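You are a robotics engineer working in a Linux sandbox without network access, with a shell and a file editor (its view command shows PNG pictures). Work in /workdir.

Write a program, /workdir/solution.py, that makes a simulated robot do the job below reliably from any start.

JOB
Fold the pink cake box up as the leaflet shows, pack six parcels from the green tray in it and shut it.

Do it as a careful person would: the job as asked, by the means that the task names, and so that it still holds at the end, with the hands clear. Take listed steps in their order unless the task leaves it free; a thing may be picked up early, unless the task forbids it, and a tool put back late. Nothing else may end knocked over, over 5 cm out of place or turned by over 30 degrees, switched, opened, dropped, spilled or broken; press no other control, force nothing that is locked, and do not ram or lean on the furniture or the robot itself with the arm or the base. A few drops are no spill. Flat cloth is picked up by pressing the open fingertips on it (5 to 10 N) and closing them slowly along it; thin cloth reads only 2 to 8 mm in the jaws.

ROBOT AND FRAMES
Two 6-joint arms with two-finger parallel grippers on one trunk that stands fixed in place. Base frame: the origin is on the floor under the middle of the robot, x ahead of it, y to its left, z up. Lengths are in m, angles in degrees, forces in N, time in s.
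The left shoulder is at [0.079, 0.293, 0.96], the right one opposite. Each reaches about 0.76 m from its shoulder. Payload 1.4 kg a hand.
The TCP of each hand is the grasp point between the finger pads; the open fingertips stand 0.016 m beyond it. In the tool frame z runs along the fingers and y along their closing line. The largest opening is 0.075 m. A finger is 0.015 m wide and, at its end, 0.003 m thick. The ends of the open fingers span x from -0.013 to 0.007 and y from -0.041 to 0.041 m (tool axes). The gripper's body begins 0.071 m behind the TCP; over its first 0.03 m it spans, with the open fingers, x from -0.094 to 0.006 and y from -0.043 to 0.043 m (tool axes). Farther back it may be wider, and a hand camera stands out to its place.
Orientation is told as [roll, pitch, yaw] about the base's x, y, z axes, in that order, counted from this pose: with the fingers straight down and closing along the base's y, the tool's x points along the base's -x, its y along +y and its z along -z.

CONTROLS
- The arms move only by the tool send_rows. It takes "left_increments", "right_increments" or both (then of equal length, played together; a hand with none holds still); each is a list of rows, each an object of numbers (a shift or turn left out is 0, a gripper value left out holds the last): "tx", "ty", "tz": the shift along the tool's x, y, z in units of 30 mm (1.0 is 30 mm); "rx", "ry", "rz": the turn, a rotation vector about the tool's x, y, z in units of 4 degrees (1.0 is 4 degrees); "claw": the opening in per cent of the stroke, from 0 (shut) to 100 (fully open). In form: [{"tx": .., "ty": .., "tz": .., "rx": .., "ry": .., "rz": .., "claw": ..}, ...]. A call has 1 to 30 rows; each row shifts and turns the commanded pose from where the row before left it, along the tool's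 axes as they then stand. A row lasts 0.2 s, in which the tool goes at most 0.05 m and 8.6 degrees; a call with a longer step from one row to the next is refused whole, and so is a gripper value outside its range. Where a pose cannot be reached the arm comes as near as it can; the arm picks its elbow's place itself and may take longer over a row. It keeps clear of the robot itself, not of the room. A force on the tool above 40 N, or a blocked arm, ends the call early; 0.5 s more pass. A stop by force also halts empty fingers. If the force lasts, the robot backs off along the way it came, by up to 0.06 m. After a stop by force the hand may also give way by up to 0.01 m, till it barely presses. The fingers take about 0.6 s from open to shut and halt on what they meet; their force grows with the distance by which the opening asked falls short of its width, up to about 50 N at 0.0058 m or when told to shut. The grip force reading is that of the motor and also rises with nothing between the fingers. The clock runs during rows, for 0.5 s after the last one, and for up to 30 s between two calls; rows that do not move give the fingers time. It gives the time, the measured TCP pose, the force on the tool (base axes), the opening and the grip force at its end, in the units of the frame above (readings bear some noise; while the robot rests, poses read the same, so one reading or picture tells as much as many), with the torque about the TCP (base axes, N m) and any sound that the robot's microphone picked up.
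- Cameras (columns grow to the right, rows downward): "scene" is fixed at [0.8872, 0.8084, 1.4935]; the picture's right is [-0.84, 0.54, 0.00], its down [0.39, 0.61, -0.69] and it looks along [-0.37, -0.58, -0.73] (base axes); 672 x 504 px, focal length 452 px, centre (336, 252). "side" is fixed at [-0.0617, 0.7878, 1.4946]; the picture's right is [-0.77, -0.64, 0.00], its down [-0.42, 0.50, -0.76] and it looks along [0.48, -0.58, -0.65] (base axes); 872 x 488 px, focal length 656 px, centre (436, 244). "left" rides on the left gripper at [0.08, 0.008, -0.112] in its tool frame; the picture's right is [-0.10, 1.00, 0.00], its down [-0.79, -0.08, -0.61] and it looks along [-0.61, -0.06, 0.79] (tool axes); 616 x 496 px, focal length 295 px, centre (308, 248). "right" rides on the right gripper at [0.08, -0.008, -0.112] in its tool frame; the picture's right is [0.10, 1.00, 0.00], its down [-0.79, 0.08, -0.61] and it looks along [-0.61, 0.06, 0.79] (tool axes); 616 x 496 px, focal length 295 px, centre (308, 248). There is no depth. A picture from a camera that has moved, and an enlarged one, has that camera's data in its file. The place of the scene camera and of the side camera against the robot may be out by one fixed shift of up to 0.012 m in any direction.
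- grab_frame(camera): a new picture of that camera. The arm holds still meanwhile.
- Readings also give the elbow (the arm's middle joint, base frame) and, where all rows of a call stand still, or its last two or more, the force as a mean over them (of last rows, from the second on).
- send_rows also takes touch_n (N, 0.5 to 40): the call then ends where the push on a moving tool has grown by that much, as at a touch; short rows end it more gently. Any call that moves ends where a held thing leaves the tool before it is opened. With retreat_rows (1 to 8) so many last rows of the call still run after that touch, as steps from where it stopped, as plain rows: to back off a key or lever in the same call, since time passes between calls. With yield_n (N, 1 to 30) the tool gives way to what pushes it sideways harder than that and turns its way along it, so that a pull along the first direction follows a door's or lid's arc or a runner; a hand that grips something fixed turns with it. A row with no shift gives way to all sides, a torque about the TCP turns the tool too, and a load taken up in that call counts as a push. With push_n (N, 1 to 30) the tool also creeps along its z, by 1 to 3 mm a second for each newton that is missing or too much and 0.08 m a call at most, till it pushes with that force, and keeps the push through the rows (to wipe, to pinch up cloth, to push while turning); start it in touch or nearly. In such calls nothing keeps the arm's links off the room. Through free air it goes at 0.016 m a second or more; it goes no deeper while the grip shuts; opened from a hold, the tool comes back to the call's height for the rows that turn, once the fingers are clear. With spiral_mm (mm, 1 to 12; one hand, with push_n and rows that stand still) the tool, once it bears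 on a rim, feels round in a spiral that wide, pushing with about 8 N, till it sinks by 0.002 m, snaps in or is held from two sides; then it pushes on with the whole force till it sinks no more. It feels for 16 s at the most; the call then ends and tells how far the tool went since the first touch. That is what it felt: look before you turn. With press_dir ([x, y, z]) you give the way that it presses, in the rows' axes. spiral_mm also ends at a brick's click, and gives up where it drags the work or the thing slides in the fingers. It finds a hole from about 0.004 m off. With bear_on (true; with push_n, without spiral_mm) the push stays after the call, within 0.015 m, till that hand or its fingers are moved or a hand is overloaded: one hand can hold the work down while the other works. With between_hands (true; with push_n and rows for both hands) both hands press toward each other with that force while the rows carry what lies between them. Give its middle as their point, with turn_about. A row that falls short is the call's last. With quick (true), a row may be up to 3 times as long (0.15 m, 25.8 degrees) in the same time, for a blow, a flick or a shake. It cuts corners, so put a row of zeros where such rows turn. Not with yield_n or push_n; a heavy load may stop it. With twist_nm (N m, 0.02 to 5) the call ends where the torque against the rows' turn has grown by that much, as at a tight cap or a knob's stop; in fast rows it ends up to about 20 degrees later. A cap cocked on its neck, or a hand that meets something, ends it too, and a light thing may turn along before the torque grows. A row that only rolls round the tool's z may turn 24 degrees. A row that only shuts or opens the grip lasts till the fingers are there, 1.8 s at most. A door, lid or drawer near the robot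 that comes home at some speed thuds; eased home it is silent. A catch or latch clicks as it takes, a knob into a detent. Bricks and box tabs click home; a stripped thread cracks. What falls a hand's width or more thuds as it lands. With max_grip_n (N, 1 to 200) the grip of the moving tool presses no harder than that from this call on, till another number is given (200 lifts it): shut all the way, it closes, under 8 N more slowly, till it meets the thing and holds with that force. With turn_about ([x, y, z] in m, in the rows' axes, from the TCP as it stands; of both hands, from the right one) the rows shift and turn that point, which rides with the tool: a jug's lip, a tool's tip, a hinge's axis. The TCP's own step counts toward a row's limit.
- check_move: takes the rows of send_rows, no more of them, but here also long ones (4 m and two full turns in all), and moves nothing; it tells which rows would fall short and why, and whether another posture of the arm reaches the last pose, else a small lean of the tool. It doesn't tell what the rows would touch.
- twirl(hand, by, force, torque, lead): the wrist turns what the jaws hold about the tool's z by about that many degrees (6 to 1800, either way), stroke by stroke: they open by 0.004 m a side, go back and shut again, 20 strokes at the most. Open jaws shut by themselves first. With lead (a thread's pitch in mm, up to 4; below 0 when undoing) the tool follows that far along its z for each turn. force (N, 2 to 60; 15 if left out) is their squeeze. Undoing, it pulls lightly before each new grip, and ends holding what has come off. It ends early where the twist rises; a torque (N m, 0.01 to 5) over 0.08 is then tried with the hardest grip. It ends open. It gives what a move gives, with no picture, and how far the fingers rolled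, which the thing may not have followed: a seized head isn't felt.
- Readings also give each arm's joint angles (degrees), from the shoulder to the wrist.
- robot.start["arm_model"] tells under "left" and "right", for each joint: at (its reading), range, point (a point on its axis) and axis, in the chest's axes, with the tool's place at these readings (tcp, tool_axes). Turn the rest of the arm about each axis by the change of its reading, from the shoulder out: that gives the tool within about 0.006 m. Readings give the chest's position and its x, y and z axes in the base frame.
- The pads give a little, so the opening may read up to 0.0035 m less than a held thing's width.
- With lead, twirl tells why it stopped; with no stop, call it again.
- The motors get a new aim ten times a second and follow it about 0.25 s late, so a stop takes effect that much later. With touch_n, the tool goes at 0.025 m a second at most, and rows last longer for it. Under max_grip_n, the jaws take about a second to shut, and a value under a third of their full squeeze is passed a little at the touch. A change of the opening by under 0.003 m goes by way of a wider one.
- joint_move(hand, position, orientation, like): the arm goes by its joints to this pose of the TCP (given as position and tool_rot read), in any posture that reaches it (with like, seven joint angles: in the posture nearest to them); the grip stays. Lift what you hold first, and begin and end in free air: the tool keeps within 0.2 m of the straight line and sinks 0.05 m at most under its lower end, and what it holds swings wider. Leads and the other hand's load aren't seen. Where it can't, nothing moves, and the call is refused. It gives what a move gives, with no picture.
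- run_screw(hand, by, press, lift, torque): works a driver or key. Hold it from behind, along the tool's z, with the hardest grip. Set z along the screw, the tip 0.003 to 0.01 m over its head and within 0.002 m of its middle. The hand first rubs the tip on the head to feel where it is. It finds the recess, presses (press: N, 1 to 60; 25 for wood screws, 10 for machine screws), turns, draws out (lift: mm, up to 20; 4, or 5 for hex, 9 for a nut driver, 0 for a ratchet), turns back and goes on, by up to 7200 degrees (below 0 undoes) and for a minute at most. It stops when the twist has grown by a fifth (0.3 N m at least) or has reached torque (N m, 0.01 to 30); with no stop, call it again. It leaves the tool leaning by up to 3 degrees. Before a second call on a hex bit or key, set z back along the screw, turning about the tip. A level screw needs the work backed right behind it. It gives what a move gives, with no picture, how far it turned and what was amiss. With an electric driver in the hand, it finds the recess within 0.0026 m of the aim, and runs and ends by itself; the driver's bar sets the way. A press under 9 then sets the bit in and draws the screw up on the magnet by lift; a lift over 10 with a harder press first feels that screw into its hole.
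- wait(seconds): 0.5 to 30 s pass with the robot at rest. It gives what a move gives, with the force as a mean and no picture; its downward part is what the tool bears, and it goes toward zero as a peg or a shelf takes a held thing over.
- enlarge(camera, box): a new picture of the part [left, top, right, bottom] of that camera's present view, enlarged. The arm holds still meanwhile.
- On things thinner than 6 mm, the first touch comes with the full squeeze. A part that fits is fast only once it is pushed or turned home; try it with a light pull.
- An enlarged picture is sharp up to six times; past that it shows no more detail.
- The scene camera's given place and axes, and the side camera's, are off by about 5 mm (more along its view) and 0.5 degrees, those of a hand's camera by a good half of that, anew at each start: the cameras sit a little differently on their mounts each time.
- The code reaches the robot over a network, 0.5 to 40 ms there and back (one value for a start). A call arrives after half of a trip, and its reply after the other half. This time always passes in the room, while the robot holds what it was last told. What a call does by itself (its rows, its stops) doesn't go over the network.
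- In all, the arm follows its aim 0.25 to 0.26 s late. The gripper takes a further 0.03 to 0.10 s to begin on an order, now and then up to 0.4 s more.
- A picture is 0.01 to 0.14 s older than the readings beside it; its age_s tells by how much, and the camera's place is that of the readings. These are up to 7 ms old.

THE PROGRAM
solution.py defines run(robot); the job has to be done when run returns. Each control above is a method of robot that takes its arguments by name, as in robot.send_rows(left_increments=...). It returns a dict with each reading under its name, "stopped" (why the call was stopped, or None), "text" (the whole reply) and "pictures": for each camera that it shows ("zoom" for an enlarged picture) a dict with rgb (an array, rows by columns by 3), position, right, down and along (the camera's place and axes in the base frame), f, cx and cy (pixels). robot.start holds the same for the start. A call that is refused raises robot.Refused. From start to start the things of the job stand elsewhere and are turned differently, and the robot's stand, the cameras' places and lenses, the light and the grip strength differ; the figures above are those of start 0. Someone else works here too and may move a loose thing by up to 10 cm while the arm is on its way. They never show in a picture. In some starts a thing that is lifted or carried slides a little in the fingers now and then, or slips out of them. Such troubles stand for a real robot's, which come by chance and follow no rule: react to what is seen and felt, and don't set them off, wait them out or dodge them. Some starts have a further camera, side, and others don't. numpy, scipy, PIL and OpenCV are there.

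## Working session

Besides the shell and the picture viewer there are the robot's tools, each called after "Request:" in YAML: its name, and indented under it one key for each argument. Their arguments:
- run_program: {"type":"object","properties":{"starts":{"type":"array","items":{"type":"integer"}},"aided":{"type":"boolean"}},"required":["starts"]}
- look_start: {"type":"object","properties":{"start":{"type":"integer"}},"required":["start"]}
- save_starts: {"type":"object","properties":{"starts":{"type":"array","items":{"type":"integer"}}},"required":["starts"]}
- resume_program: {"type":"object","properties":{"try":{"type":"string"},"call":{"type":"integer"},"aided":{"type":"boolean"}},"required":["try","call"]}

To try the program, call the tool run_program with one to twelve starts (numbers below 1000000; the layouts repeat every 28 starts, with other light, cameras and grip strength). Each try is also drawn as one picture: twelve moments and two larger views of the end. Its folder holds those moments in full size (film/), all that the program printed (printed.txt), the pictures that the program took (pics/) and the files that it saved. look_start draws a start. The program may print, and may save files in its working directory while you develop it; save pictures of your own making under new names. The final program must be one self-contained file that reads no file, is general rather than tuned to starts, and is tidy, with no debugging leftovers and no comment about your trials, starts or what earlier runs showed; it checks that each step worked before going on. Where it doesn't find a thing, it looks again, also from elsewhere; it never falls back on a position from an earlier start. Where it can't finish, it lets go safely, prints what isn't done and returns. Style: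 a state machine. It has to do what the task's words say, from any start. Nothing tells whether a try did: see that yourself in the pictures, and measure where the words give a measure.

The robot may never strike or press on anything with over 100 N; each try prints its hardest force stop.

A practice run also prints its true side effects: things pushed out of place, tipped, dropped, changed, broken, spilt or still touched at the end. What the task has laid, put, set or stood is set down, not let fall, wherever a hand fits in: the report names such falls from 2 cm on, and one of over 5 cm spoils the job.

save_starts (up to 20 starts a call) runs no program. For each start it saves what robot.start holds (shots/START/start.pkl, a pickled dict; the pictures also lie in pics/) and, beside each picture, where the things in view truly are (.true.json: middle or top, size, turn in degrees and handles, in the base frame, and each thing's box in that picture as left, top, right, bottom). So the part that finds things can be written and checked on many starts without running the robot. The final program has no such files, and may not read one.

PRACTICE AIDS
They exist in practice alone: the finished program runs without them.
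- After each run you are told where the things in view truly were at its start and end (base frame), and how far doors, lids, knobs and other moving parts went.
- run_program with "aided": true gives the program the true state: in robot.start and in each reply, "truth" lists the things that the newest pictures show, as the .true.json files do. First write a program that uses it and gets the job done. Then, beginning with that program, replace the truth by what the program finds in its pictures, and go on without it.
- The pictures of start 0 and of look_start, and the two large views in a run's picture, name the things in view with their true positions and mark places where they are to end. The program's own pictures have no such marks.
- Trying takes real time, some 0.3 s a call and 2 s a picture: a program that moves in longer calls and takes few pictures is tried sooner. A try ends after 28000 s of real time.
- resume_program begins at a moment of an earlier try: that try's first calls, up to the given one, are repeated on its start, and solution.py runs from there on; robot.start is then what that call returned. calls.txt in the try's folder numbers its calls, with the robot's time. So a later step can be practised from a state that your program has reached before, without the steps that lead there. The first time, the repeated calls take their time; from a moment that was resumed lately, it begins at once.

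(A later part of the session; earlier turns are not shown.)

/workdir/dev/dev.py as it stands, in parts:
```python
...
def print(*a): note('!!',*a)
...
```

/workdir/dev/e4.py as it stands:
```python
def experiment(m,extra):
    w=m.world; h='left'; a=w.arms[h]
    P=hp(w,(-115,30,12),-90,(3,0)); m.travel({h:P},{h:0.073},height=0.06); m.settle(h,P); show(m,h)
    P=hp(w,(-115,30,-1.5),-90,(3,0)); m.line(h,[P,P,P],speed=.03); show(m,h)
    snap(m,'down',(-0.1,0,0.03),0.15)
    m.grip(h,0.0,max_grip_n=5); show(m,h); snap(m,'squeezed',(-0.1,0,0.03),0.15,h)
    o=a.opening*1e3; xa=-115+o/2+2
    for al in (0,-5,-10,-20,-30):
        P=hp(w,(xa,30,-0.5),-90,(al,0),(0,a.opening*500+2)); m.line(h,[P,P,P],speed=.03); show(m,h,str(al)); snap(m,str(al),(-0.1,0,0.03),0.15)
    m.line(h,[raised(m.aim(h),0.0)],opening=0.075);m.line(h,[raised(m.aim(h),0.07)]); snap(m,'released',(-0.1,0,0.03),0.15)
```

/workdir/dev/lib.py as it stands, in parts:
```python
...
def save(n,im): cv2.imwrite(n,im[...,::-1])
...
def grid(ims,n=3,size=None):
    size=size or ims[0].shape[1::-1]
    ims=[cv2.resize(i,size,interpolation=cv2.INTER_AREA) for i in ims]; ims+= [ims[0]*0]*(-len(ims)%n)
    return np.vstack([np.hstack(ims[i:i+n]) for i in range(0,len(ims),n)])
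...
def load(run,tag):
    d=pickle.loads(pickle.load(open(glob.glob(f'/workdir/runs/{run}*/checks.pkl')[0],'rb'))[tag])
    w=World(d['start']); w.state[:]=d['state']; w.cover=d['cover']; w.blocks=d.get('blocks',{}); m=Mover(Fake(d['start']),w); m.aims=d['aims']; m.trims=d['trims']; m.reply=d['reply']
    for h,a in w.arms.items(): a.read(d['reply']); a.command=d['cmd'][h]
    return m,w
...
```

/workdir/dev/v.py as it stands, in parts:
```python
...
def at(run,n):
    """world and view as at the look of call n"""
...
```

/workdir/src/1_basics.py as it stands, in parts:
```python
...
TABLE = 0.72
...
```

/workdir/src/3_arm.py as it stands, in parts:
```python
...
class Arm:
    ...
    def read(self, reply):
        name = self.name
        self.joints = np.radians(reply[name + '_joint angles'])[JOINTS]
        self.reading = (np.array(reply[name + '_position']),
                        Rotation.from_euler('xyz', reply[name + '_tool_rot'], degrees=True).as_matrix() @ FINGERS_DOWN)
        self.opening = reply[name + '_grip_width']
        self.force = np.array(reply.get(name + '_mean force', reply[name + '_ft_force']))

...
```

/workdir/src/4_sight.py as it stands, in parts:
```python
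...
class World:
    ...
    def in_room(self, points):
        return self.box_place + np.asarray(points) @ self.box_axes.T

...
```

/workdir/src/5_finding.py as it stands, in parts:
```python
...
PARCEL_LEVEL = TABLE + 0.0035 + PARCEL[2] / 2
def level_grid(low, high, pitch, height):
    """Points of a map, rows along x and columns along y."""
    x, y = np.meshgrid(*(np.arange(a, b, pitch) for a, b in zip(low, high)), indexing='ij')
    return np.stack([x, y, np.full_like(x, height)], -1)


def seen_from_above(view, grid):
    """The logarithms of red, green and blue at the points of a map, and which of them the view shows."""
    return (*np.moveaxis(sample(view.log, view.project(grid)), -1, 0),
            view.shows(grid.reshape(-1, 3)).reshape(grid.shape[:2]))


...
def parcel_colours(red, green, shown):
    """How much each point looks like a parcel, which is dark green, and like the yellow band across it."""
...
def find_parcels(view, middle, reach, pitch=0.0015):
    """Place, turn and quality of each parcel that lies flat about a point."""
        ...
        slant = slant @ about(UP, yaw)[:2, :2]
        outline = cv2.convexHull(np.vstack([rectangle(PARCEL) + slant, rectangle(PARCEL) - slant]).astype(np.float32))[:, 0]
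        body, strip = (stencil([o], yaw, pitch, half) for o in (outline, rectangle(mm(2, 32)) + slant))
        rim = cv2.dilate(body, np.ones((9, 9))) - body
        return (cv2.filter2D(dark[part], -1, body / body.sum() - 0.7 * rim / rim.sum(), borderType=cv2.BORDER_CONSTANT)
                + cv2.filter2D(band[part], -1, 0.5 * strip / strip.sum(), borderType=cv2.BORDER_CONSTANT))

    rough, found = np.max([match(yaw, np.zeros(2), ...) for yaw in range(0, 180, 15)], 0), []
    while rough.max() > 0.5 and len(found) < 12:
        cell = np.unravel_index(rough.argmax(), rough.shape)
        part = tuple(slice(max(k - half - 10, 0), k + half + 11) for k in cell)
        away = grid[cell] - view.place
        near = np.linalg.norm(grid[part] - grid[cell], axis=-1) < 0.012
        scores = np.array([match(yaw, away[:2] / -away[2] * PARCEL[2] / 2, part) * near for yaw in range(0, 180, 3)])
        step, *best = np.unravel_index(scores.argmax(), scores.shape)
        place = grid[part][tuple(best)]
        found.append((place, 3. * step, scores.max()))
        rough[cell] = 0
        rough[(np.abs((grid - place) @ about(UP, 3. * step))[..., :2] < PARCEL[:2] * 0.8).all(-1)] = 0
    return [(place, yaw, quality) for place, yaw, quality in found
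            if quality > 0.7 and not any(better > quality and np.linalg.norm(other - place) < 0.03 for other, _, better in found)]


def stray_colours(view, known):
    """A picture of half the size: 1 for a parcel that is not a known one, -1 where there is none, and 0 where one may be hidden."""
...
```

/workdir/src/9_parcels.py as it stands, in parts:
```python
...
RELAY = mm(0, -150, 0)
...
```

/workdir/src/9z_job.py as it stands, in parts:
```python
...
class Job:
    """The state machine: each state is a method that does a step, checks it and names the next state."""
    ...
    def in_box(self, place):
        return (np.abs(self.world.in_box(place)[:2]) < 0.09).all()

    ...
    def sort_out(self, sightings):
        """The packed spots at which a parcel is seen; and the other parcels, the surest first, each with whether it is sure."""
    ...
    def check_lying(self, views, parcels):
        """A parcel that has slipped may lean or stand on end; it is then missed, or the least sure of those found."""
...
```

```bash
cd /workdir && for s in 112 117 119 137 115; do echo == $s; grep -n "OUT OF" runs/076_start$s/log.txt | cut -c1-330 | head -4; done; grep -n "STATE\|!!\|DROP\|RIGHT" runs/076_start119/log.txt | sed -n '/count/,$p' | cut -c1-200 | head -50; cat dev/drop.py
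```

```text
== 112
42:163 OUT OF REACH travel<pin<crease_wall<raise_side<far_si
51:205 OUT OF REACH travel<pin<turn_ear<ears
54:220 OUT OF REACH travel<park<turn_ear<ears
57:221 OUT OF REACH travel<park<turn_ear<ears
== 117
56:226 OUT OF REACH travel<park<crease_wall<raise_side<far_s
64:256 OUT OF REACH pin<turn_ear<ears
== 119
41:161 OUT OF REACH travel<pin<turn_ear<ears
43:166 OUT OF REACH pin<turn_ear<ears
45:176 OUT OF REACH unpin<turn_ear<ears
46:178 OUT OF REACH travel<park<turn_ear<ears
== 137
46:180 OUT OF REACH travel<pin<turn_ear<ears
48:185 OUT OF REACH pin<turn_ear<ears
50:195 OUT OF REACH unpin<turn_ear<ears
51:197 OUT OF REACH travel<park<turn_ear<ears
== 115
66:285 OUT OF REACH travel<begin<press_rim<latch
115:478 STATE count t=847 [402 222 -10] nea=89 nw=94 fw=95 bac=41 nbe=89 fbe=88 tuc=65
116:486 STATE take t=864 [402 222 -10] nw=94 rim=81 inn=98 fro=90 nbe=89 tuc=65
117:495 STATE put t=884 [402 222 -10] nea=89 far=89 rim=81 inn=98 fro=90 nfe=90 ffe=90
119:502 STATE take t=892 [403 223 -10] far=89 fw=95 rim=81 inn=98 bac=41 ffe=90 nbe=89 fbe=88
120:511 STATE put t=904 [403 223 -10] nea=89 far=89 rim=81 inn=98 fro=90 nfe=90 ffe=90
121:511 DROP [ -6. -76.   0.]
123:517 !! Trying to pack the parcels: a parcel slipped
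124:517 STATE recover t=912 [402 222 -10] nea=89 nw=94 rim=81 inn=98 bac=41 nfe=90 nbe=89 fbe=88
126:522 STATE count t=918 [402 222 -10] nea=89 nw=94 rim=81 inn=98 fro=90 nfe=90 nbe=89
127:551 STATE take t=981 [402 222 -10] nea=89 far=89 rim=81 inn=98 fro=90 nfe=90 ffe=90 nbe=89
128:559 STATE put t=993 [402 222 -10] nea=89 far=89 rim=81 inn=98 fro=90 nfe=90 ffe=90 nbe=89
130:566 STATE take t=1000 [402 222 -10] nea=89 nw=94 rim=81 inn=98 bac=41 nfe=90 nbe=89 fbe=88
131:575 STATE put t=1012 [402 222 -10] nea=89 far=89 rim=81 inn=98 fro=90 nfe=90 ffe=90
133:584 STATE take t=1023 [403 221 -10] nea=89 far=89 rim=81 inn=98 fro=90 bac=41 nbe=89 fbe=88
134:593 STATE put t=1041 [403 221 -10] nw=94 rim=81 fro=90 ffe=90 nbe=89 tuc=65
136:601 STATE take t=1050 [403 222 -10] nw=94 rim=81 inn=98 fro=90 nfe=90 ffe=90 tuc=65
138:611 !! Trying to pack the parcels: a parcel was missed or slipped
139:611 STATE recover t=1070 [403 222 -10] nea=89 far=89 rim=81 inn=98 fro=90 nfe=90 ffe=90
141:618 STATE count t=1082 [402 223 -10] nea=89 nw=94 fw=95 bac=41 nbe=89 fbe=88 tuc=65
142:648 STATE take t=1150 [402 223 -10] nea=89 far=89 rim=81 inn=98 fro=90 nfe=90 ffe=90 nbe=89
143:657 STATE put t=1167 [402 223 -10] nea=89 far=89 rim=81 inn=98 fro=90 nfe=90 ffe=90
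145:667 STATE take t=1182 [403 223  -9] far=89 rim=81 inn=98 fro=90 bac=41 nfe=90 ffe=90 fbe=88
146:676 STATE put t=1198 [403 223  -9] nw=94 rim=81 fro=90 ffe=90 nbe=89 tuc=65
148:685 STATE take t=1208 [402 223 -10] nw=94 rim=81 inn=98 fro=90 nfe=90 ffe=90 tuc=65
149:694 STATE put t=1226 [402 223 -10] nea=89 far=89 rim=81 inn=98 fro=90 nfe=90 ffe=90
150:694 DROP [ 28. -89.   0.]
152:701 !! Trying to pack the parcels: a parcel slipped
153:701 STATE recover t=1240 [403 223 -10] nea=89 rim=81 inn=98 fro=90 bac=41 nfe=90 ffe=90 nbe=89
155:706 STATE count t=1246 [401 222 -10] nea=89 nw=94 fw=95 bac=41 nbe=89 fbe=88 tuc=65
156:735 STATE take t=1313 [401 222 -10] nea=89 far=89 rim=81 inn=98 fro=90 nfe=90 ffe=90 nbe=89
157:738 !! Trying to pack the parcels: a parcel is not where it was
158:738 STATE recover t=1321 [401 222 -10] nea=89 far=89 rim=81 inn=98 fro=90 nfe=90 ffe=90
160:744 STATE count t=1332 [401 223 -10] nea=89 nw=94 fw=95 bac=41 nbe=89 fbe=88 tuc=65
161:773 STATE take t=1399 [401 223 -10] nea=89 far=89 rim=81 inn=98 fro=90 nfe=90 ffe=90 nbe=89
162:777 !! Trying to pack the parcels: a parcel is not where it was
163:777 STATE recover t=1408 [401 223 -10] nea=89 far=89 rim=81 inn=98 fro=90 nfe=90 ffe=90
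165:783 STATE count t=1420 [402 222 -10] nea=89 nw=94 fw=95 bac=41 nbe=89 fbe=88 tuc=65
166:812 STATE take t=1486 [402 222 -10] nea=89 far=89 rim=81 inn=98 fro=90 nfe=90 ffe=90 nbe=89
167:816 !! Trying to pack the parcels: a parcel is not where it was
168:816 STATE recover t=1495 [402 222 -10] nea=89 far=89 rim=81 inn=98 fro=90 nfe=90 ffe=90
170:822 STATE count t=1507 [402 222 -10] nea=89 nw=94 fw=95 bac=41 nbe=89 fbe=88 tuc=65
171:851 STATE take t=1573 [402 222 -10] nea=89 far=89 rim=81 inn=98 fro=90 nfe=90 ffe=90 nbe=89
172:855 !! Trying to pack the parcels: a parcel is not where it was
173:855 STATE recover t=1583 [402 222 -10] nea=89 far=89 rim=81 inn=98 fro=90 nfe=90 ffe=90
175:861 STATE count t=1595 [402 222 -10] nea=89 nw=94 fw=95 bac=41 nbe=89 fbe=88 tuc=65
176:890 STATE take t=1661 [402 222 -10] nea=89 far=89 rim=81 inn=98 fro=90 nfe=90 ffe=90 nbe=89
177:894 !! Trying to pack the parcels: a parcel is not where it was
178:894 STATE recover t=1671 [402 222 -10] nea=89 far=89 rim=81 inn=98 fro=90 nfe=90 ffe=90
180:900 STATE count t=1682 [401 222 -10] nea=89 nw=94 fw=95 bac=41 nbe=89 fbe=88 tuc=65
181:929 STATE take t=1748 [401 222 -10] nea=89 far=89 rim=81 inn=98 fro=90 nfe=90 ffe=90 nbe=89
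_put=put_parcel; DROPS=[0]; RNG=np.random.default_rng()
def put_parcel(mover,goal,hold):
    if hold.hand=='left':
        DROPS[0]+=1
        if DROPS[0] in(2,6):
            put=plan_put(mover.world,goal,hold); w=mover.world
            at=mm(RNG.uniform(-45,45),RNG.uniform(-108,-66),0); pose=over(put[1],.066); pose=(pose[0]+(w.in_room(at)-goal.place)*[1,1,0],pose[1])
            note('DROP',(at*1e3).round())
            mover.travel('left',pose); mover.grip('left',.06); mover.grip('left',0.)
    _put(mover,goal,hold)
_right=right_parcel
def right_parcel(mover,hand,jaws,take,put):
    note('RIGHT',hand,jaws,(mover.world.in_box(take[0])*1e3).round(),take[1][:,2].round(2),put[1][:,2].round(2),[(t['centre'],t['tilt']) for t in SPY[0].truth or [] if t['name']=='parcel' and (10<t['tilt']<170 or t['centre'][2]>.738)])
    _right(mover,hand,jaws,take,put)
```

```bash
cd /workdir && cat /tmp/e4.py; cat dev/pic.py; cat dev/v.py; ls runs/076_start119 runs/076_start119/film
```

```text
__name__='x'
exec(open('/workdir/dev/v.py').read())
import functools
opened=functools.lru_cache(2)(opened)
exec(open('/workdir/src/5_finding.py').read().replace("    return stray if tilted","    globals()['F']=(*stray,(flat,tilted))\n    return stray if tilted"))
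for r in sys.argv[1:]:
    d,st,log,L=opened(r); C=pickle.load(open(d+'/checks.pkl','rb'))
    cs=[(n,pickle.loads(c)) for n,c in C.items()]; done=0
    for (n0,c0),(n1,c1) in zip(cs,cs[1:]):
        if c0['job']['state']!='count': continue
        S=[e for e in log if n0<e['n']<=n1 and e['call']=='grab_frame']
        if len(S)<4 or done>1+3*(r[-2:] in('97','01')): continue
        done+=1
        V=[at(r,e['n']) for e in S]; w=V[-1][0]; TT={tuple(t['centre']):t for e in S for t in e['reply'].get('truth',[]) if t['name']=='parcel'}
        j=Job.__new__(Job); vars(j).update(c0['job']); j.world=w; w.table_edge=.29; w.blocks=c0['blocks']
        sight=[]
        places=[j.tray[0],(2*j.tray[0]+w.in_room(RELAY))/3,w.in_room(RELAY/2),w.box_place]; re=[.15,.2,.15,.08]
        if j.packed: places.insert(0,places.pop()); re.insert(0,re.pop())
        for (ww,v,e),p,x in zip(V,places*2,re*2): sight+=find_parcels(v,np.r_[p[:2],PARCEL_LEVEL],x+.06)
        seen,others=j.sort_out(sight); j.stray=None
        try: j.check_lying([v for _,v,_ in V],[*map(j.spot,seen),*(p for p,s in others)])
        except Trouble as t: pass
        p,A,q=F; T=min(TT.values(),key=lambda t:np.linalg.norm(t['centre']-p))
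        print(r,n0,len(S),'seen',len(seen),'others',len(others),(p*1e3).round(),'tilt %.0f q %.2f %.2f'%(np.degrees(np.arccos(abs(A[2,2]))),*q),T['centre'],T['tilt'],'STRAY' if j.stray else '')
        if j.stray:
            j.mark_parcels(); t0=time.time()
            for h in('left',):
                pl=plan_righting(w,h,*j.stray,w.in_room(RELAY))
                if pl: print('  ',h,pl[0],(pl[1][0]*1e3).round(),pl[1][1][:,2],pl[1][1][:,1],'put',(pl[2][0]*1e3).round(),pl[2][1][:,2],'flat',(pl[2][1]@pl[1][1].T@A)[2].round(2),'%.1fs'%(time.time()-t0))
"""pic.py run:n ... -> /tmp/a.png with the model's edges before the fit"""
__name__='x'
exec(open('/workdir/dev/v.py').read())
ims=[]
for a in sys.argv[1:]:
    r,n=a.split(':'); w,v,e=at(r.replace('_','_start'),int(n)); im=overlay(w,v); cv2.putText(im,a,(5,25),0,.8,(255,255,0),2); ims.append(im)
save('/tmp/a.png',grid(ims,3,(560,450)))
"""v.py run n0 n1 [hinges,...] : per-call trace"""
import sys
exec(open('/workdir/dev/lib.py').read())
SHORT['tuck']='lid flap'
def opened(run):
    d=sorted(glob.glob(f'/workdir/runs/{run}*'))[0]; st,pics,log,L=pickle.load(open(d+'/log.pkl','rb')); st['pictures']=pics
    return d,st,log,L
def true_angles(truth): return {k:t['now'] for k,v in SHORT.items() for t in truth or [] if t['name'].endswith(v) and 'now' in t}
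def true_box(truth): return next(([*t['centre'],t['yaw'],t['tilt']] for t in truth or [] if t['name']=='pink cake box'),None)
def ab(k): return ''.join(x[0] for x in k.split()) if ' ' in k else k[:3]
def at(run,n):
    """world and view as at the look of call n"""
    d,st,log,L=opened(run); l=[l for l in L if l['n']==n]; w=World(st); e=[e for e in log if e['n']==n][0]
    if l: w.state[:]=l[0]['state']; w.cover=l[0]['cover'].astype('f8'); w.loose={(h,) if isinstance(h,str) else h:(a.reshape(len(a),-1),b) for h,(a,b) in l[0]['loose'].items()}
    else: w.state[:]=e['state']
    r=[x for x in log if x['n']<=n and 'left_position' in x['reply']][-1]['reply']
    for a in w.arms.values(): a.read(r)
    shots=[x['n'] for x in log if x['call'] in('grab_frame','enlarge')]; fs=sorted(glob.glob(d+'/pics/*.png'),key=lambda f:int(f.split('/')[-1].split('_')[0]))
    fs=[f for f in fs if not f.split('/')[-1].startswith('000')]; f=fs[shots.index(n)] if len(fs)==len(shots) else fs[-len(shots):][shots.index(n)]; p=json.load(open(f[:-4]+'.json')); p['rgb']=cv2.imread(f)[...,::-1].copy()
    for k in('position','right','down','along'): p[k]=np.array(p[k])
    return w,View(w,e['args']['camera'],p),e
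if __name__=='__main__':
    d,st,log,L=opened(sys.argv[1]); w=World(st); H=sys.argv[4].split(',') if len(sys.argv)>4 else []; I=lambda v:' '.join('%.0f'%x for x in v)
    for e in log:
        if int(sys.argv[2])<=e['n']<=int(sys.argv[3]) and e['call'] in('send_rows','wait'):
            r=e['reply']; w.state[:]=e['state']; T=true_angles(r.get('truth')); B=true_box(r.get('truth'))
            fn=[x for x in e['where'] if x[0] not in('call','play','follow','run','line','rest','grip')][0]; s='%d %s'%(e['n'],fn[0][:9])
            hands=[h for h in w.arms if h+'_increments' in e['args']]
            if not hands and e['args'].get('seconds',0)<1: continue
            for h in hands or ['left']:
                a=w.arms[h]; a.read(r); p,R=a.pose
                tips=[w.in_box(p+R@[0,k*a.opening/2,.016])*1e3+[0,0,1.5] for k in((1,-1) if a.opening>.002 else (0,))]
                s+=' %s%s [%s] F[%s] w%.1f/%.0f'%(h[0],e['args'].get(h+'_increments',''),'|'.join(map(I,tips)),I(a.force@w.box_axes),a.opening*1e3,r[h+'_finger_force'])
            if B: s+=' box[%s]'%I([*(w.in_box(B[:3])*1e3),B[3]-w.box_lie[2]])
            print(s,*['%s=%.0f'%(ab(k),v) for k,v in T.items() if ab(k) in H],(r['stopped'] or '')[11:17])
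runs/076_start119:
calls.txt
checks.pkl
film
film.png
log.pkl
log.txt
pics
printed.txt
solution.py

runs/076_start119/film:
00_0s.png
01_50s.png
02_103s.png
03_174s.png
04_276s.png
05_442s.png
06_674s.png
07_831s.png
08_1029s.png
09_1276s.png
10_1573s.png
11_1939s.png
```

```bash
cd /workdir && cat > /tmp/b1.py <<'EOF'
__name__='x'
exec(open('/workdir/dev/v.py').read())
import functools
opened=functools.lru_cache(2)(opened)
exec(open('/workdir/src/5_finding.py').read().replace("    return stray if tilted","    globals()['F']=(*stray,(flat,tilted))\n    return stray if tilted"))
r=sys.argv[1]; n0=int(sys.argv[2])
d,st,log,L=opened(r); C=pickle.load(open(d+'/checks.pkl','rb')); ks=list(C); n1=ks[ks.index(n0)+1]; c0=pickle.loads(C[n0])
S=[e for e in log if n0<e['n']<=n1 and e['call']=='grab_frame']
V=[at(r,e['n']) for e in S]; w=V[-1][0]; TT={tuple(t['centre']):t for e in S for t in e['reply'].get('truth',[]) if t['name']=='parcel'}
for t in TT.values(): print('truth',t['centre'],t['yaw'],t['tilt'],(w.in_box(np.array(t['centre']))*1e3).round())
j=Job.__new__(Job); vars(j).update(c0['job']); j.world=w; w.table_edge=.29; w.blocks=c0['blocks']; print('packed',j.packed)
sight=[]
places=[j.tray[0],(2*j.tray[0]+w.in_room(RELAY))/3,w.in_room(RELAY/2),w.box_place]; re_=[.15,.2,.15,.08]
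if j.packed: places.insert(0,places.pop()); re_.insert(0,re_.pop())
for (ww,v,e),p,x in zip(V,places*2,re_*2):
    f=find_parcels(v,np.r_[p[:2],PARCEL_LEVEL],x+.06); sight+=f; print(e['n'],[(list((a[:2]*1e3).round().astype(int)),int(b),round(float(c),2)) for a,b,c in f])
seen,others=j.sort_out(sight); j.stray=None; print(seen,others)
try: j.check_lying([v for _,v,_ in V],[*map(j.spot,seen),*(p for p,s in others)])
except Trouble as t: print(t)
print(F)
save('/tmp/a.png',grid([v.rgb for _,v,_ in V],4,(460,370)))
EOF
timeout 300 python3 /tmp/b1.py 076_start119 706 | sed 's/np.int64//g'
```

```text
truth [0.46, 0.256, 0.732] 81.0 0 [52. 43. 10.]
truth [0.356, 0.275, 0.732] -99.0 180 [-54.  44.  10.]
truth [0.408, 0.263, 0.732] 79.0 0 [-0. 41. 10.]
truth [0.446, 0.182, 0.732] -100.0 0 [ 51. -32.  11.]
truth [0.402, 0.075, 0.738] 77.0 165 [  26. -145.   17.]
truth [0.518, -0.108, 0.733] 85.0 0 [ 172. -305.   12.]
packed {0, 1, 2, 3}
709 [([(460), (256)], 81, 1.2), ([(409), (263)], 78, 1.21), ([(403), (68)], 84, 0.92)]
713 [([(399), (69)], 78, 0.89), ([(515), (-106)], 84, 0.93)]
717 [([(407), (260)], 84, 1.19), ([(458), (253)], 81, 1.15), ([(444), (181)], 78, 1.13), ([(512), (-107)], 81, 1.27)]
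721 [([(410), (262)], 81, 1.27), ([(461), (254)], 78, 1.2), ([(446), (181)], 78, 1.08), ([(361), (277)], 81, 0.9)]
724 [([(409), (262)], 78, 1.3), ([(445), (181)], 78, 1.18), ([(358), (272)], 78, 0.94), ([(405), (67)], 84, 0.77)]
728 [([(515), (-109)], 84, 1.31)]
731 [([(461), (253)], 81, 1.18), ([(447), (179)], 78, 1.15), ([(515), (-109)], 84, 1.29), ([(396), (53)], 75, 0.86)]
735 []
{0, 1, 2, 3} [(Parcel(place=array([ 0.51, -0.11,  0.73]), yaw=np.float64(84.0)), np.True_), (Parcel(place=array([0.4 , 0.07, 0.73]), yaw=np.float64(84.0)), np.True_)]
(array([0.4 , 0.07, 0.74]), array([[-0.19, -0.98,  0.02],
       [-0.98,  0.19,  0.04],
       [-0.04, -0.01, -1.  ]]), (np.float64(4.0314979124963815), np.float64(4.068590942071675)))
```

View /tmp/a.png

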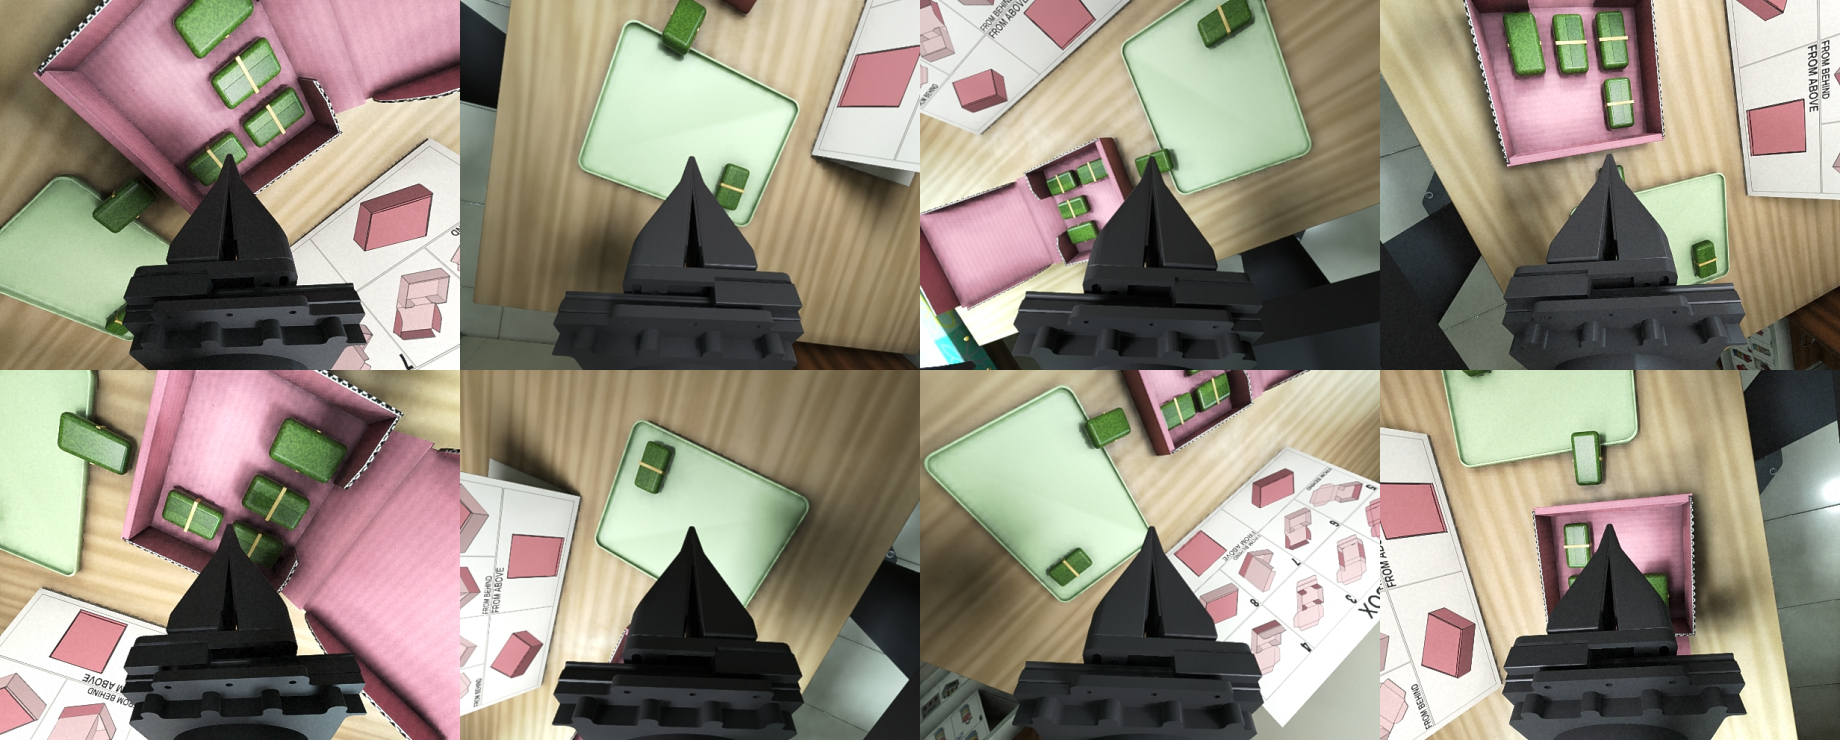

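```bash
cd /workdir && cat > /tmp/b2.py <<'EOF'
__name__='x'
exec(open('/workdir/dev/v.py').read())
import functools
opened=functools.lru_cache(2)(opened)
exec(open('/workdir/src/5_finding.py').read().replace("if quality > 0.7 and","if quality > 0.3 and").replace("rough.max() > 0.5","rough.max() > 0.3"))
r='076_start119'; d,st,log,L=opened(r); ims=[]
for n in (738,777,816,855):
    w,v,e=at(r,n); print(n,e['args'],find_parcels(v,np.array([.402,.069,TABLE+.0095]),.045)); ims.append(v.rgb)
    grid_ = level_grid(np.array([.402,.069]) - .095, np.array([.402,.069]) + .095, .0015, TABLE+.0095)
    red, green, _, shown = seen_from_above(v, grid_)
    dark, band = parcel_colours(red, green, shown); ims.append(np.repeat((dark*255).astype('u1')[...,None],3,2))
save('/tmp/a.png',grid(ims,4,(460,370)))
EOF
timeout 300 python3 /tmp/b2.py
```

```text
738 {'camera': 'left'} [(array([0.42, 0.09, 0.73]), np.float64(0.0), np.float32(0.43239528)), (array([0.4 , 0.05, 0.73]), np.float64(69.0), np.float32(0.44920135))]
777 {'camera': 'left'} [(array([0.4 , 0.07, 0.73]), np.float64(78.0), np.float32(0.60192865)), (array([0.39, 0.03, 0.73]), np.float64(63.0), np.float32(0.33280194))]
816 {'camera': 'left'} [(array([0.4 , 0.07, 0.73]), np.float64(78.0), np.float32(0.56726754))]
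855 {'camera': 'left'} [(array([0.4 , 0.07, 0.73]), np.float64(75.0), np.float32(0.60236114)), (array([0.39, 0.03, 0.73]), np.float64(63.0), np.float32(0.33282495))]
```

View /tmp/a.png

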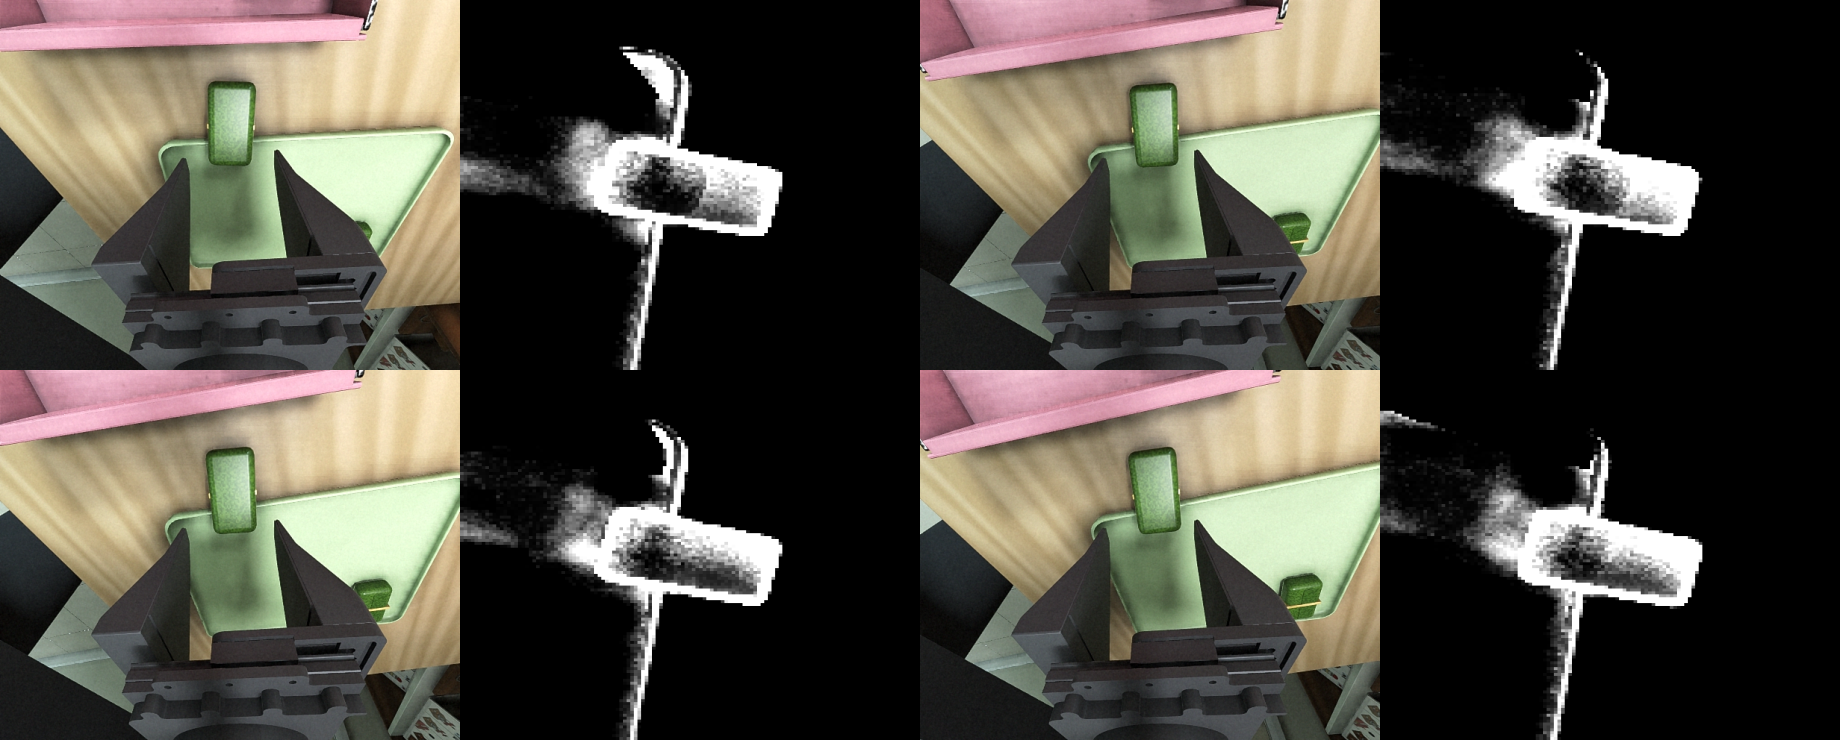

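```bash
cd /workdir && grep -n "STATE\|!!\|DROP\|RIGHT" runs/076_start112/log.txt | sed -n '/count/,$p' | cut -c1-110 | sed 's/\] [a-z]*=.*/]/' | head -75 | cut -d: -f2- | tr '\n' ';'
```

```text
556 STATE count t=938 [392 217  -6];564 STATE take t=958 [392 217  -6];572 STATE put t=970 [392 217  -6];580 STATE take t=982 [390 219  -6];589 STATE put t=999 [390 219  -6];597 STATE take t=1009 [392 217  -6];606 STATE put t=1026 [392 217  -6];614 STATE take t=1036 [391 219  -6];623 STATE put t=1054 [391 219  -6];623 DROP [ 20. -81.   0.];629 !! Trying to pack the parcels: a parcel slipped;629 STATE recover t=1063 [392 217  -6];635 STATE count t=1074 [391 217  -5];664 !! Trying to pack the parcels: a parcel does not lie flat;664 STATE recover t=1137 [391 217  -5];667 STATE lay_flat t=1141 [391 217  -6];668 RIGHT right 0.075 [  -6. -413.   21.] [ 0.02 -0.02 -1.  ] [ 0.  0. -1.] [([0.428, 0.168, 0.755], 90)];680 STATE count t=1164 [391 217  -6];710 STATE take t=1229 [391 217  -6];719 STATE put t=1241 [391 217  -6];727 STATE take t=1254 [393 219  -5];731 !! Trying to pack the parcels: a parcel is not where it was;731 STATE recover t=1264 [393 219  -5];737 STATE count t=1275 [392 216  -6];766 STATE take t=1336 [392 216  -6];776 STATE put t=1352 [392 216  -6];785 STATE take t=1365 [391 220  -6];795 STATE put t=1384 [391 220  -6];803 STATE take t=1393 [393 217  -6];813 STATE put t=1411 [393 217  -6];822 STATE take t=1423 [391 220  -6];831 STATE put t=1440 [391 220  -6];841 STATE take t=1456 [392 219  -5];850 STATE put t=1469 [392 219  -5];859 STATE take t=1482 [393 218  -6];869 STATE put t=1500 [393 218  -6];869 DROP [ -32. -102.    0.];876 !! Trying to pack the parcels: a parcel slipped;876 STATE recover t=1514 [393 218  -6];881 STATE count t=1520 [392 218  -5];910 STATE take t=1583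 [392 218  -5];918 STATE put t=1596 [392 218  -5];919 !! Trying to pack the parcels: the left hand was stopped on its way (stopped in row 9 (left hand): the;919 STATE recover t=1598 [392 218  -5];925 STATE count t=1606 [392 218  -5];955 STATE take t=1669 [392 218  -5];963 STATE put t=1682 [392 218  -5];972 STATE take t=1697 [392 218  -5];972 !! Trying to pack the parcels: no parcel can be taken;972 STATE recover t=1697 [392 218  -5];977 STATE count t=1703 [392 218  -5];1006 STATE take t=1766 [392 218  -5];1006 !! Trying to pack the parcels: no parcel can be taken;1006 STATE recover t=1766 [392 218  -5];1009 STATE count t=1770 [393 217  -5];1038 STATE take t=1832 [393 217  -5];1038 !! Trying to pack the parcels: no parcel can be taken;1038 STATE recover t=1832 [393 217  -5];1041 STATE count t=1837 [392 218  -5];1070 STATE take t=1900 [392 218  -5];1070 !! Trying to pack the parcels: no parcel can be taken;1070 STATE recover t=1900 [392 218  -5];1073 STATE count t=1904 [393 217  -5];1102 STATE take t=1968 [393 217  -5];1102 !! Trying to pack the parcels: no parcel can be taken;1102 STATE recover t=1968 [393 217  -5];1105 STATE count t=1973 [392 218  -5];1134 STATE take t=2038 [392 218  -5];1134 !! Trying to pack the parcels: no parcel can be taken;1134 STATE recover t=2038 [392 218  -5];1137 STATE count t=2043 [393 218  -5];1166 STATE take t=2108 [393 218  -5];1166 !! Trying to pack the parcels: no parcel can be taken;1166 STATE recover t=2108 [393 218  -5];1169 STATE count t=2114 [392 217  -5];
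```

```bash
cd /workdir && timeout 300 python3 /tmp/b1.py 076_start112 635 | sed 's/np.int64//g; s/np.float64//g'
```

```text
truth [0.458, 0.25, 0.732] 83.0 0 [63. 39. 11.]
truth [0.428, 0.168, 0.755] -104.0 90 [ 41. -46.  34.]
truth [0.44, -0.232, 0.733] -46.0 0 [  91. -443.   12.]
truth [0.543, -0.115, 0.733] -45.0 0 [ 182. -316.   12.]
truth [0.369, -0.17, 0.733] -39.0 0 [  14. -388.   11.]
truth [0.491, -0.174, 0.733] -37.0 0 [ 136. -380.   12.]
packed {0}
638 [([(446), (252)], 78, 0.71)]
642 [([(536), (-115)], 138, 1.2), ([(434), (-232)], 138, 1.07), ([(486), (-172)], 144, 1.05), ([(369), (-166)], 141, 0.98)]
646 [([(533), (-114)], 135, 1.26), ([(367), (-166)], 144, 1.08)]
650 [([(448), (253)], 81, 1.2), ([(544), (-95)], 3, 0.72)]
653 [([(447), (254)], 84, 1.2)]
657 [([(482), (-175)], 138, 1.19), ([(432), (-230)], 135, 1.12), ([(365), (-167)], 138, 1.09), ([(534), (-113)], 138, 1.0)]
660 [([(535), (-114)], 132, 1.17), ([(367), (-166)], 144, 1.06), ([(433), (-231)], 132, 1.02), ([(487), (-169)], 144, 1.01)]
664 [([(447), (252)], 81, 1.17)]
{0} [(Parcel(place=array([ 0.53, -0.11,  0.73]), yaw=(135.0)), np.True_), (Parcel(place=array([ 0.48, -0.17,  0.73]), yaw=(138.0)), np.True_), (Parcel(place=array([ 0.43, -0.23,  0.73]), yaw=(135.0)), np.True_), (Parcel(place=array([ 0.36, -0.17,  0.73]), yaw=(138.0)), np.True_)]
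a parcel does not lie flat
(array([ 0.34, -0.19,  0.73]), array([[ 0.75,  0.63,  0.19],
       [-0.66,  0.71,  0.25],
       [ 0.03, -0.31,  0.95]]), ((1.9544078506917226), (2.234188626894573)))
```

View /tmp/a.png

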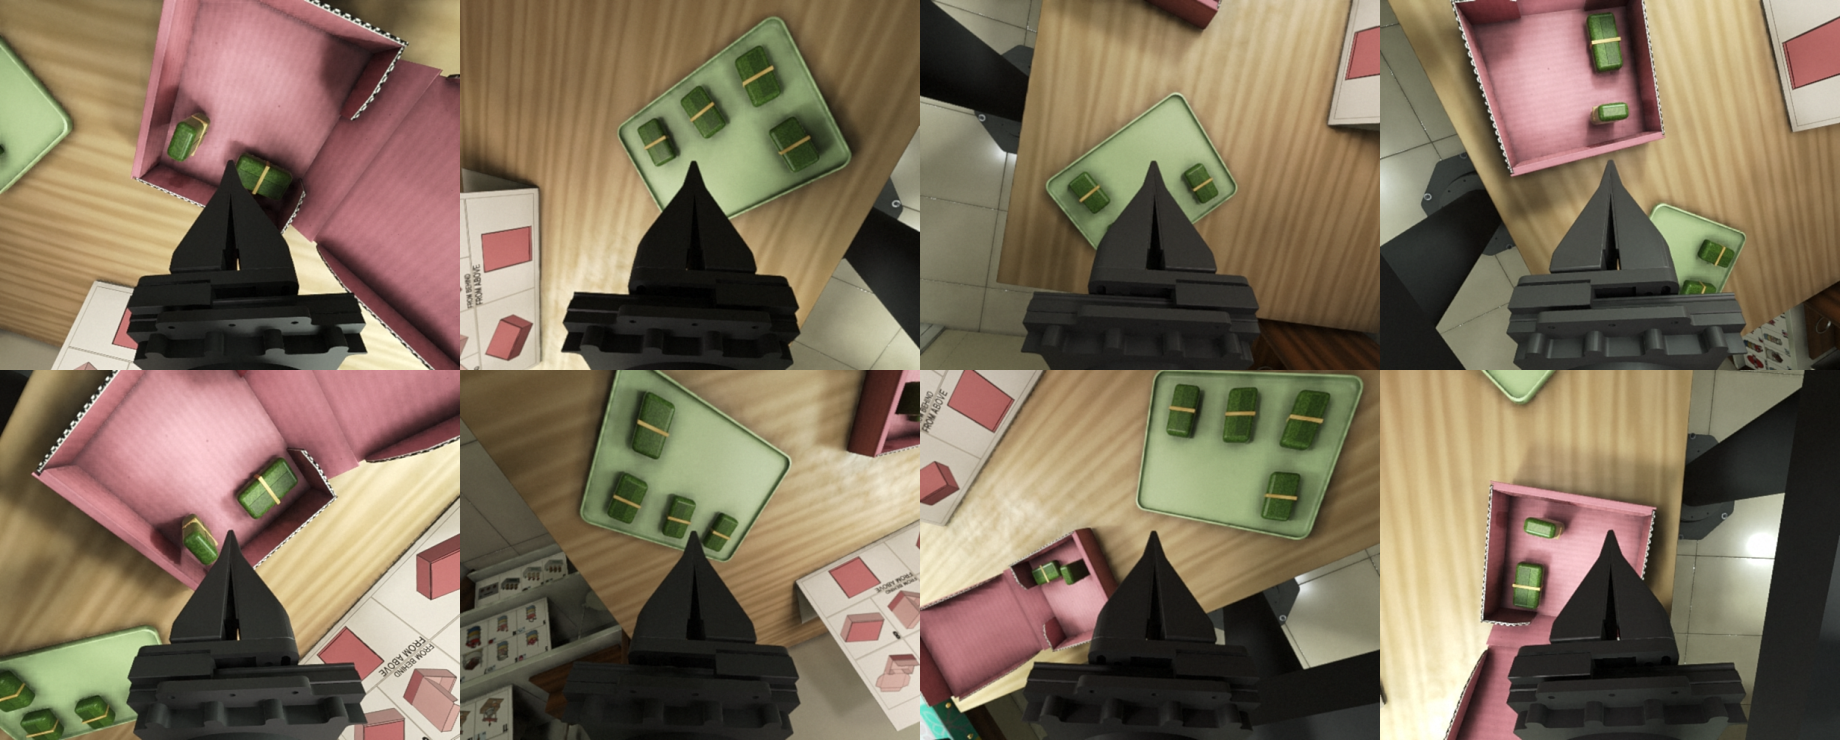

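```bash
cd /workdir && cat >> /tmp/b1.py <<'EOF'
known=list(map(parcel_block,[*map(j.spot,seen),*(p for p,s in others)][:5]))
save('/tmp/b.png',grid([np.repeat(((stray_colours(v,known)+1)*127).astype('u1')[...,None],3,2) for _,v,_ in V],4,(400,322)))
EOF
timeout 300 python3 /tmp/b1.py 076_start112 635 >/dev/null; cat dev/ed.py
```

```text
def sub(f,a,b,n=1):
    f='/workdir/'+f; s=open(f).read(); assert s.count(a)>=1,(f,a); assert n==0 or s.count(a)==1,('many',f,a); open(f,'w').write(s.replace(a,b))
def cut(f,a,b,new):
    f='/workdir/'+f; s=open(f).read(); i=s.index(a); j=s.index(b,i) if b else len(s); open(f,'w').write(s[:i]+new+s[j:])
def add(f,new): open('/workdir/'+f,'a').write(new)
S,F,M,FO,L,P,J,A='src/4_sight.py','src/5_finding.py','src/6_motion.py','src/7_folds.py','src/8_lid.py','src/9_parcels.py','src/9z_job.py','src/3_arm.py'
```

View /tmp/b.png

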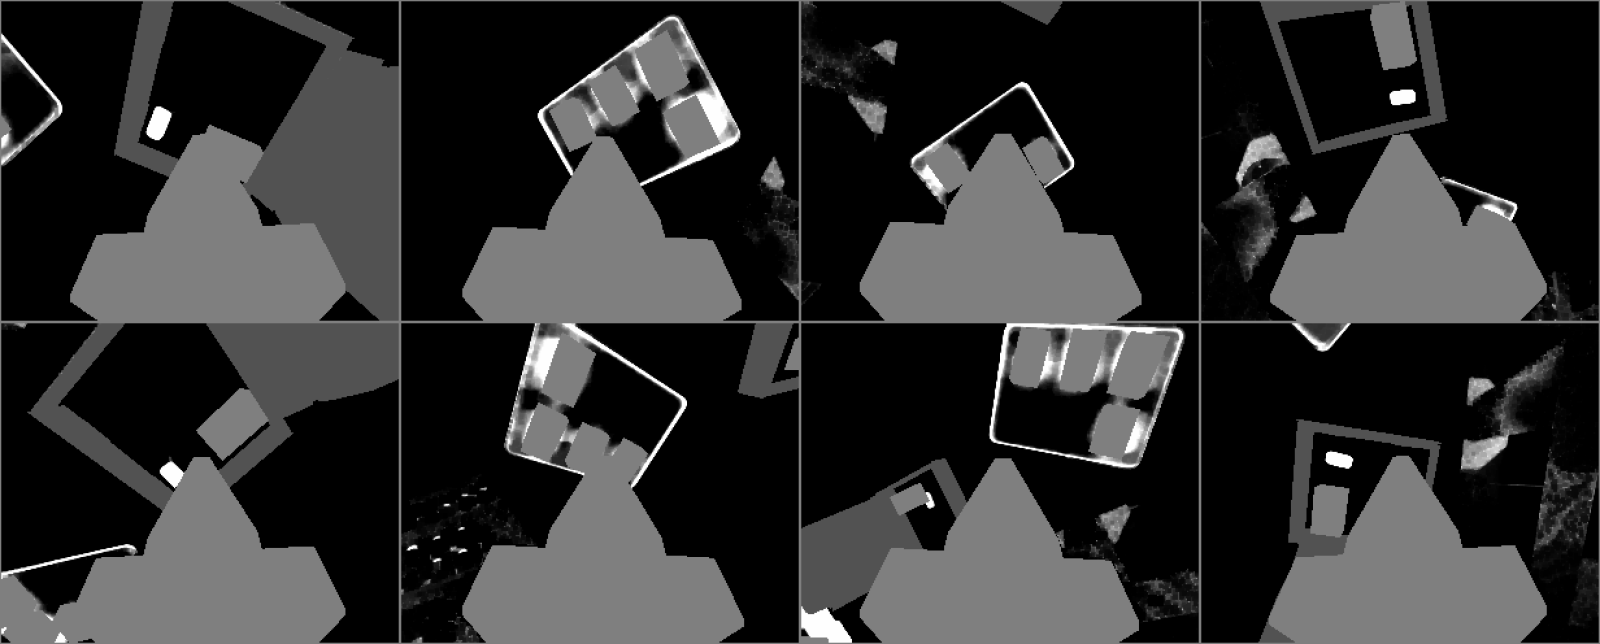

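```bash
cd /workdir && cat > /tmp/b3.py <<'EOF'
__name__='x'
exec(open('/workdir/dev/v.py').read())
import functools
opened=functools.lru_cache(2)(opened)
ims=[]
for r in ['076_start%d'%k for k in (112,115,116,117,119,120,136,137,138,139)]:
    d,st,log,L=opened(r); C=pickle.load(open(d+'/checks.pkl','rb')); cs=[(n,pickle.loads(c)) for n,c in C.items()]
    for (n0,c0),(n1,c1) in zip(cs,cs[1:]):
        S=[e for e in log if n0<e['n']<=n1 and e['call']=='grab_frame']
        if c0['job']['state']=='count' and len(S)==8:
            for e in (S[4],S[6]):
                w,v,_=at(r,e['n']); R,G,B=np.moveaxis(cv2.resize(v.log,None,fx=.5,fy=.5,interpolation=cv2.INTER_AREA),-1,0)
                ims+=[cv2.resize(v.rgb,None,fx=.5,fy=.5),cv2.applyColorMap(np.clip((G-B+.25)*170,0,255).astype('u1'),cv2.COLORMAP_JET)[...,::-1]]
            break
save('/tmp/a.png',grid(ims,8,(240,194)))
EOF
timeout 300 python3 /tmp/b3.py; grep -n "self.log\b" src/4_sight.py | head -3; grep -n "def silhouette" -A14 src/4_sight.py
```

```text
33:        self.log = np.log(self.rgb.astype(np.float32) + 25)
34:        self.pinkness = np.clip(self.log[..., 2] - self.log[..., 1], -0.3, 0.08)
35:        self.magenta = self.log @ np.float32([1, -2, 1])
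111:    def silhouette(self, frames, shrink=1):
112-        """Which pixels these panels cover, in a picture made smaller by this factor."""
113-        mask = np.zeros(np.array(self.hidden.shape) // shrink, np.uint8)
114-        for name, (fold, shift) in frames.items():
115-            corners = PANELS[name][3] @ fold[:, :2].T + shift
116-            depths = self.depth(corners) - 0.02
117-            if depths.min() < 0:
118-                corners = np.array([point for a, b, da, db in zip(corners, np.roll(corners, -1, 0), depths, np.roll(depths, -1))
119-                                    for point in [a] * int(da > 0) + ([a + (b - a) * da / (da - db)] if da * db < 0 else [])])
120-            if len(corners):
121-                cv2.fillPoly(mask, [np.round(16 * (self.project(corners) / shrink - 0.5)).astype(np.int32)], 1, shift=4)
122-        return mask
123-
124-    def behind_robot(self):
125-        mask = np.zeros(self.rgb.shape[:2], np.uint8)
```

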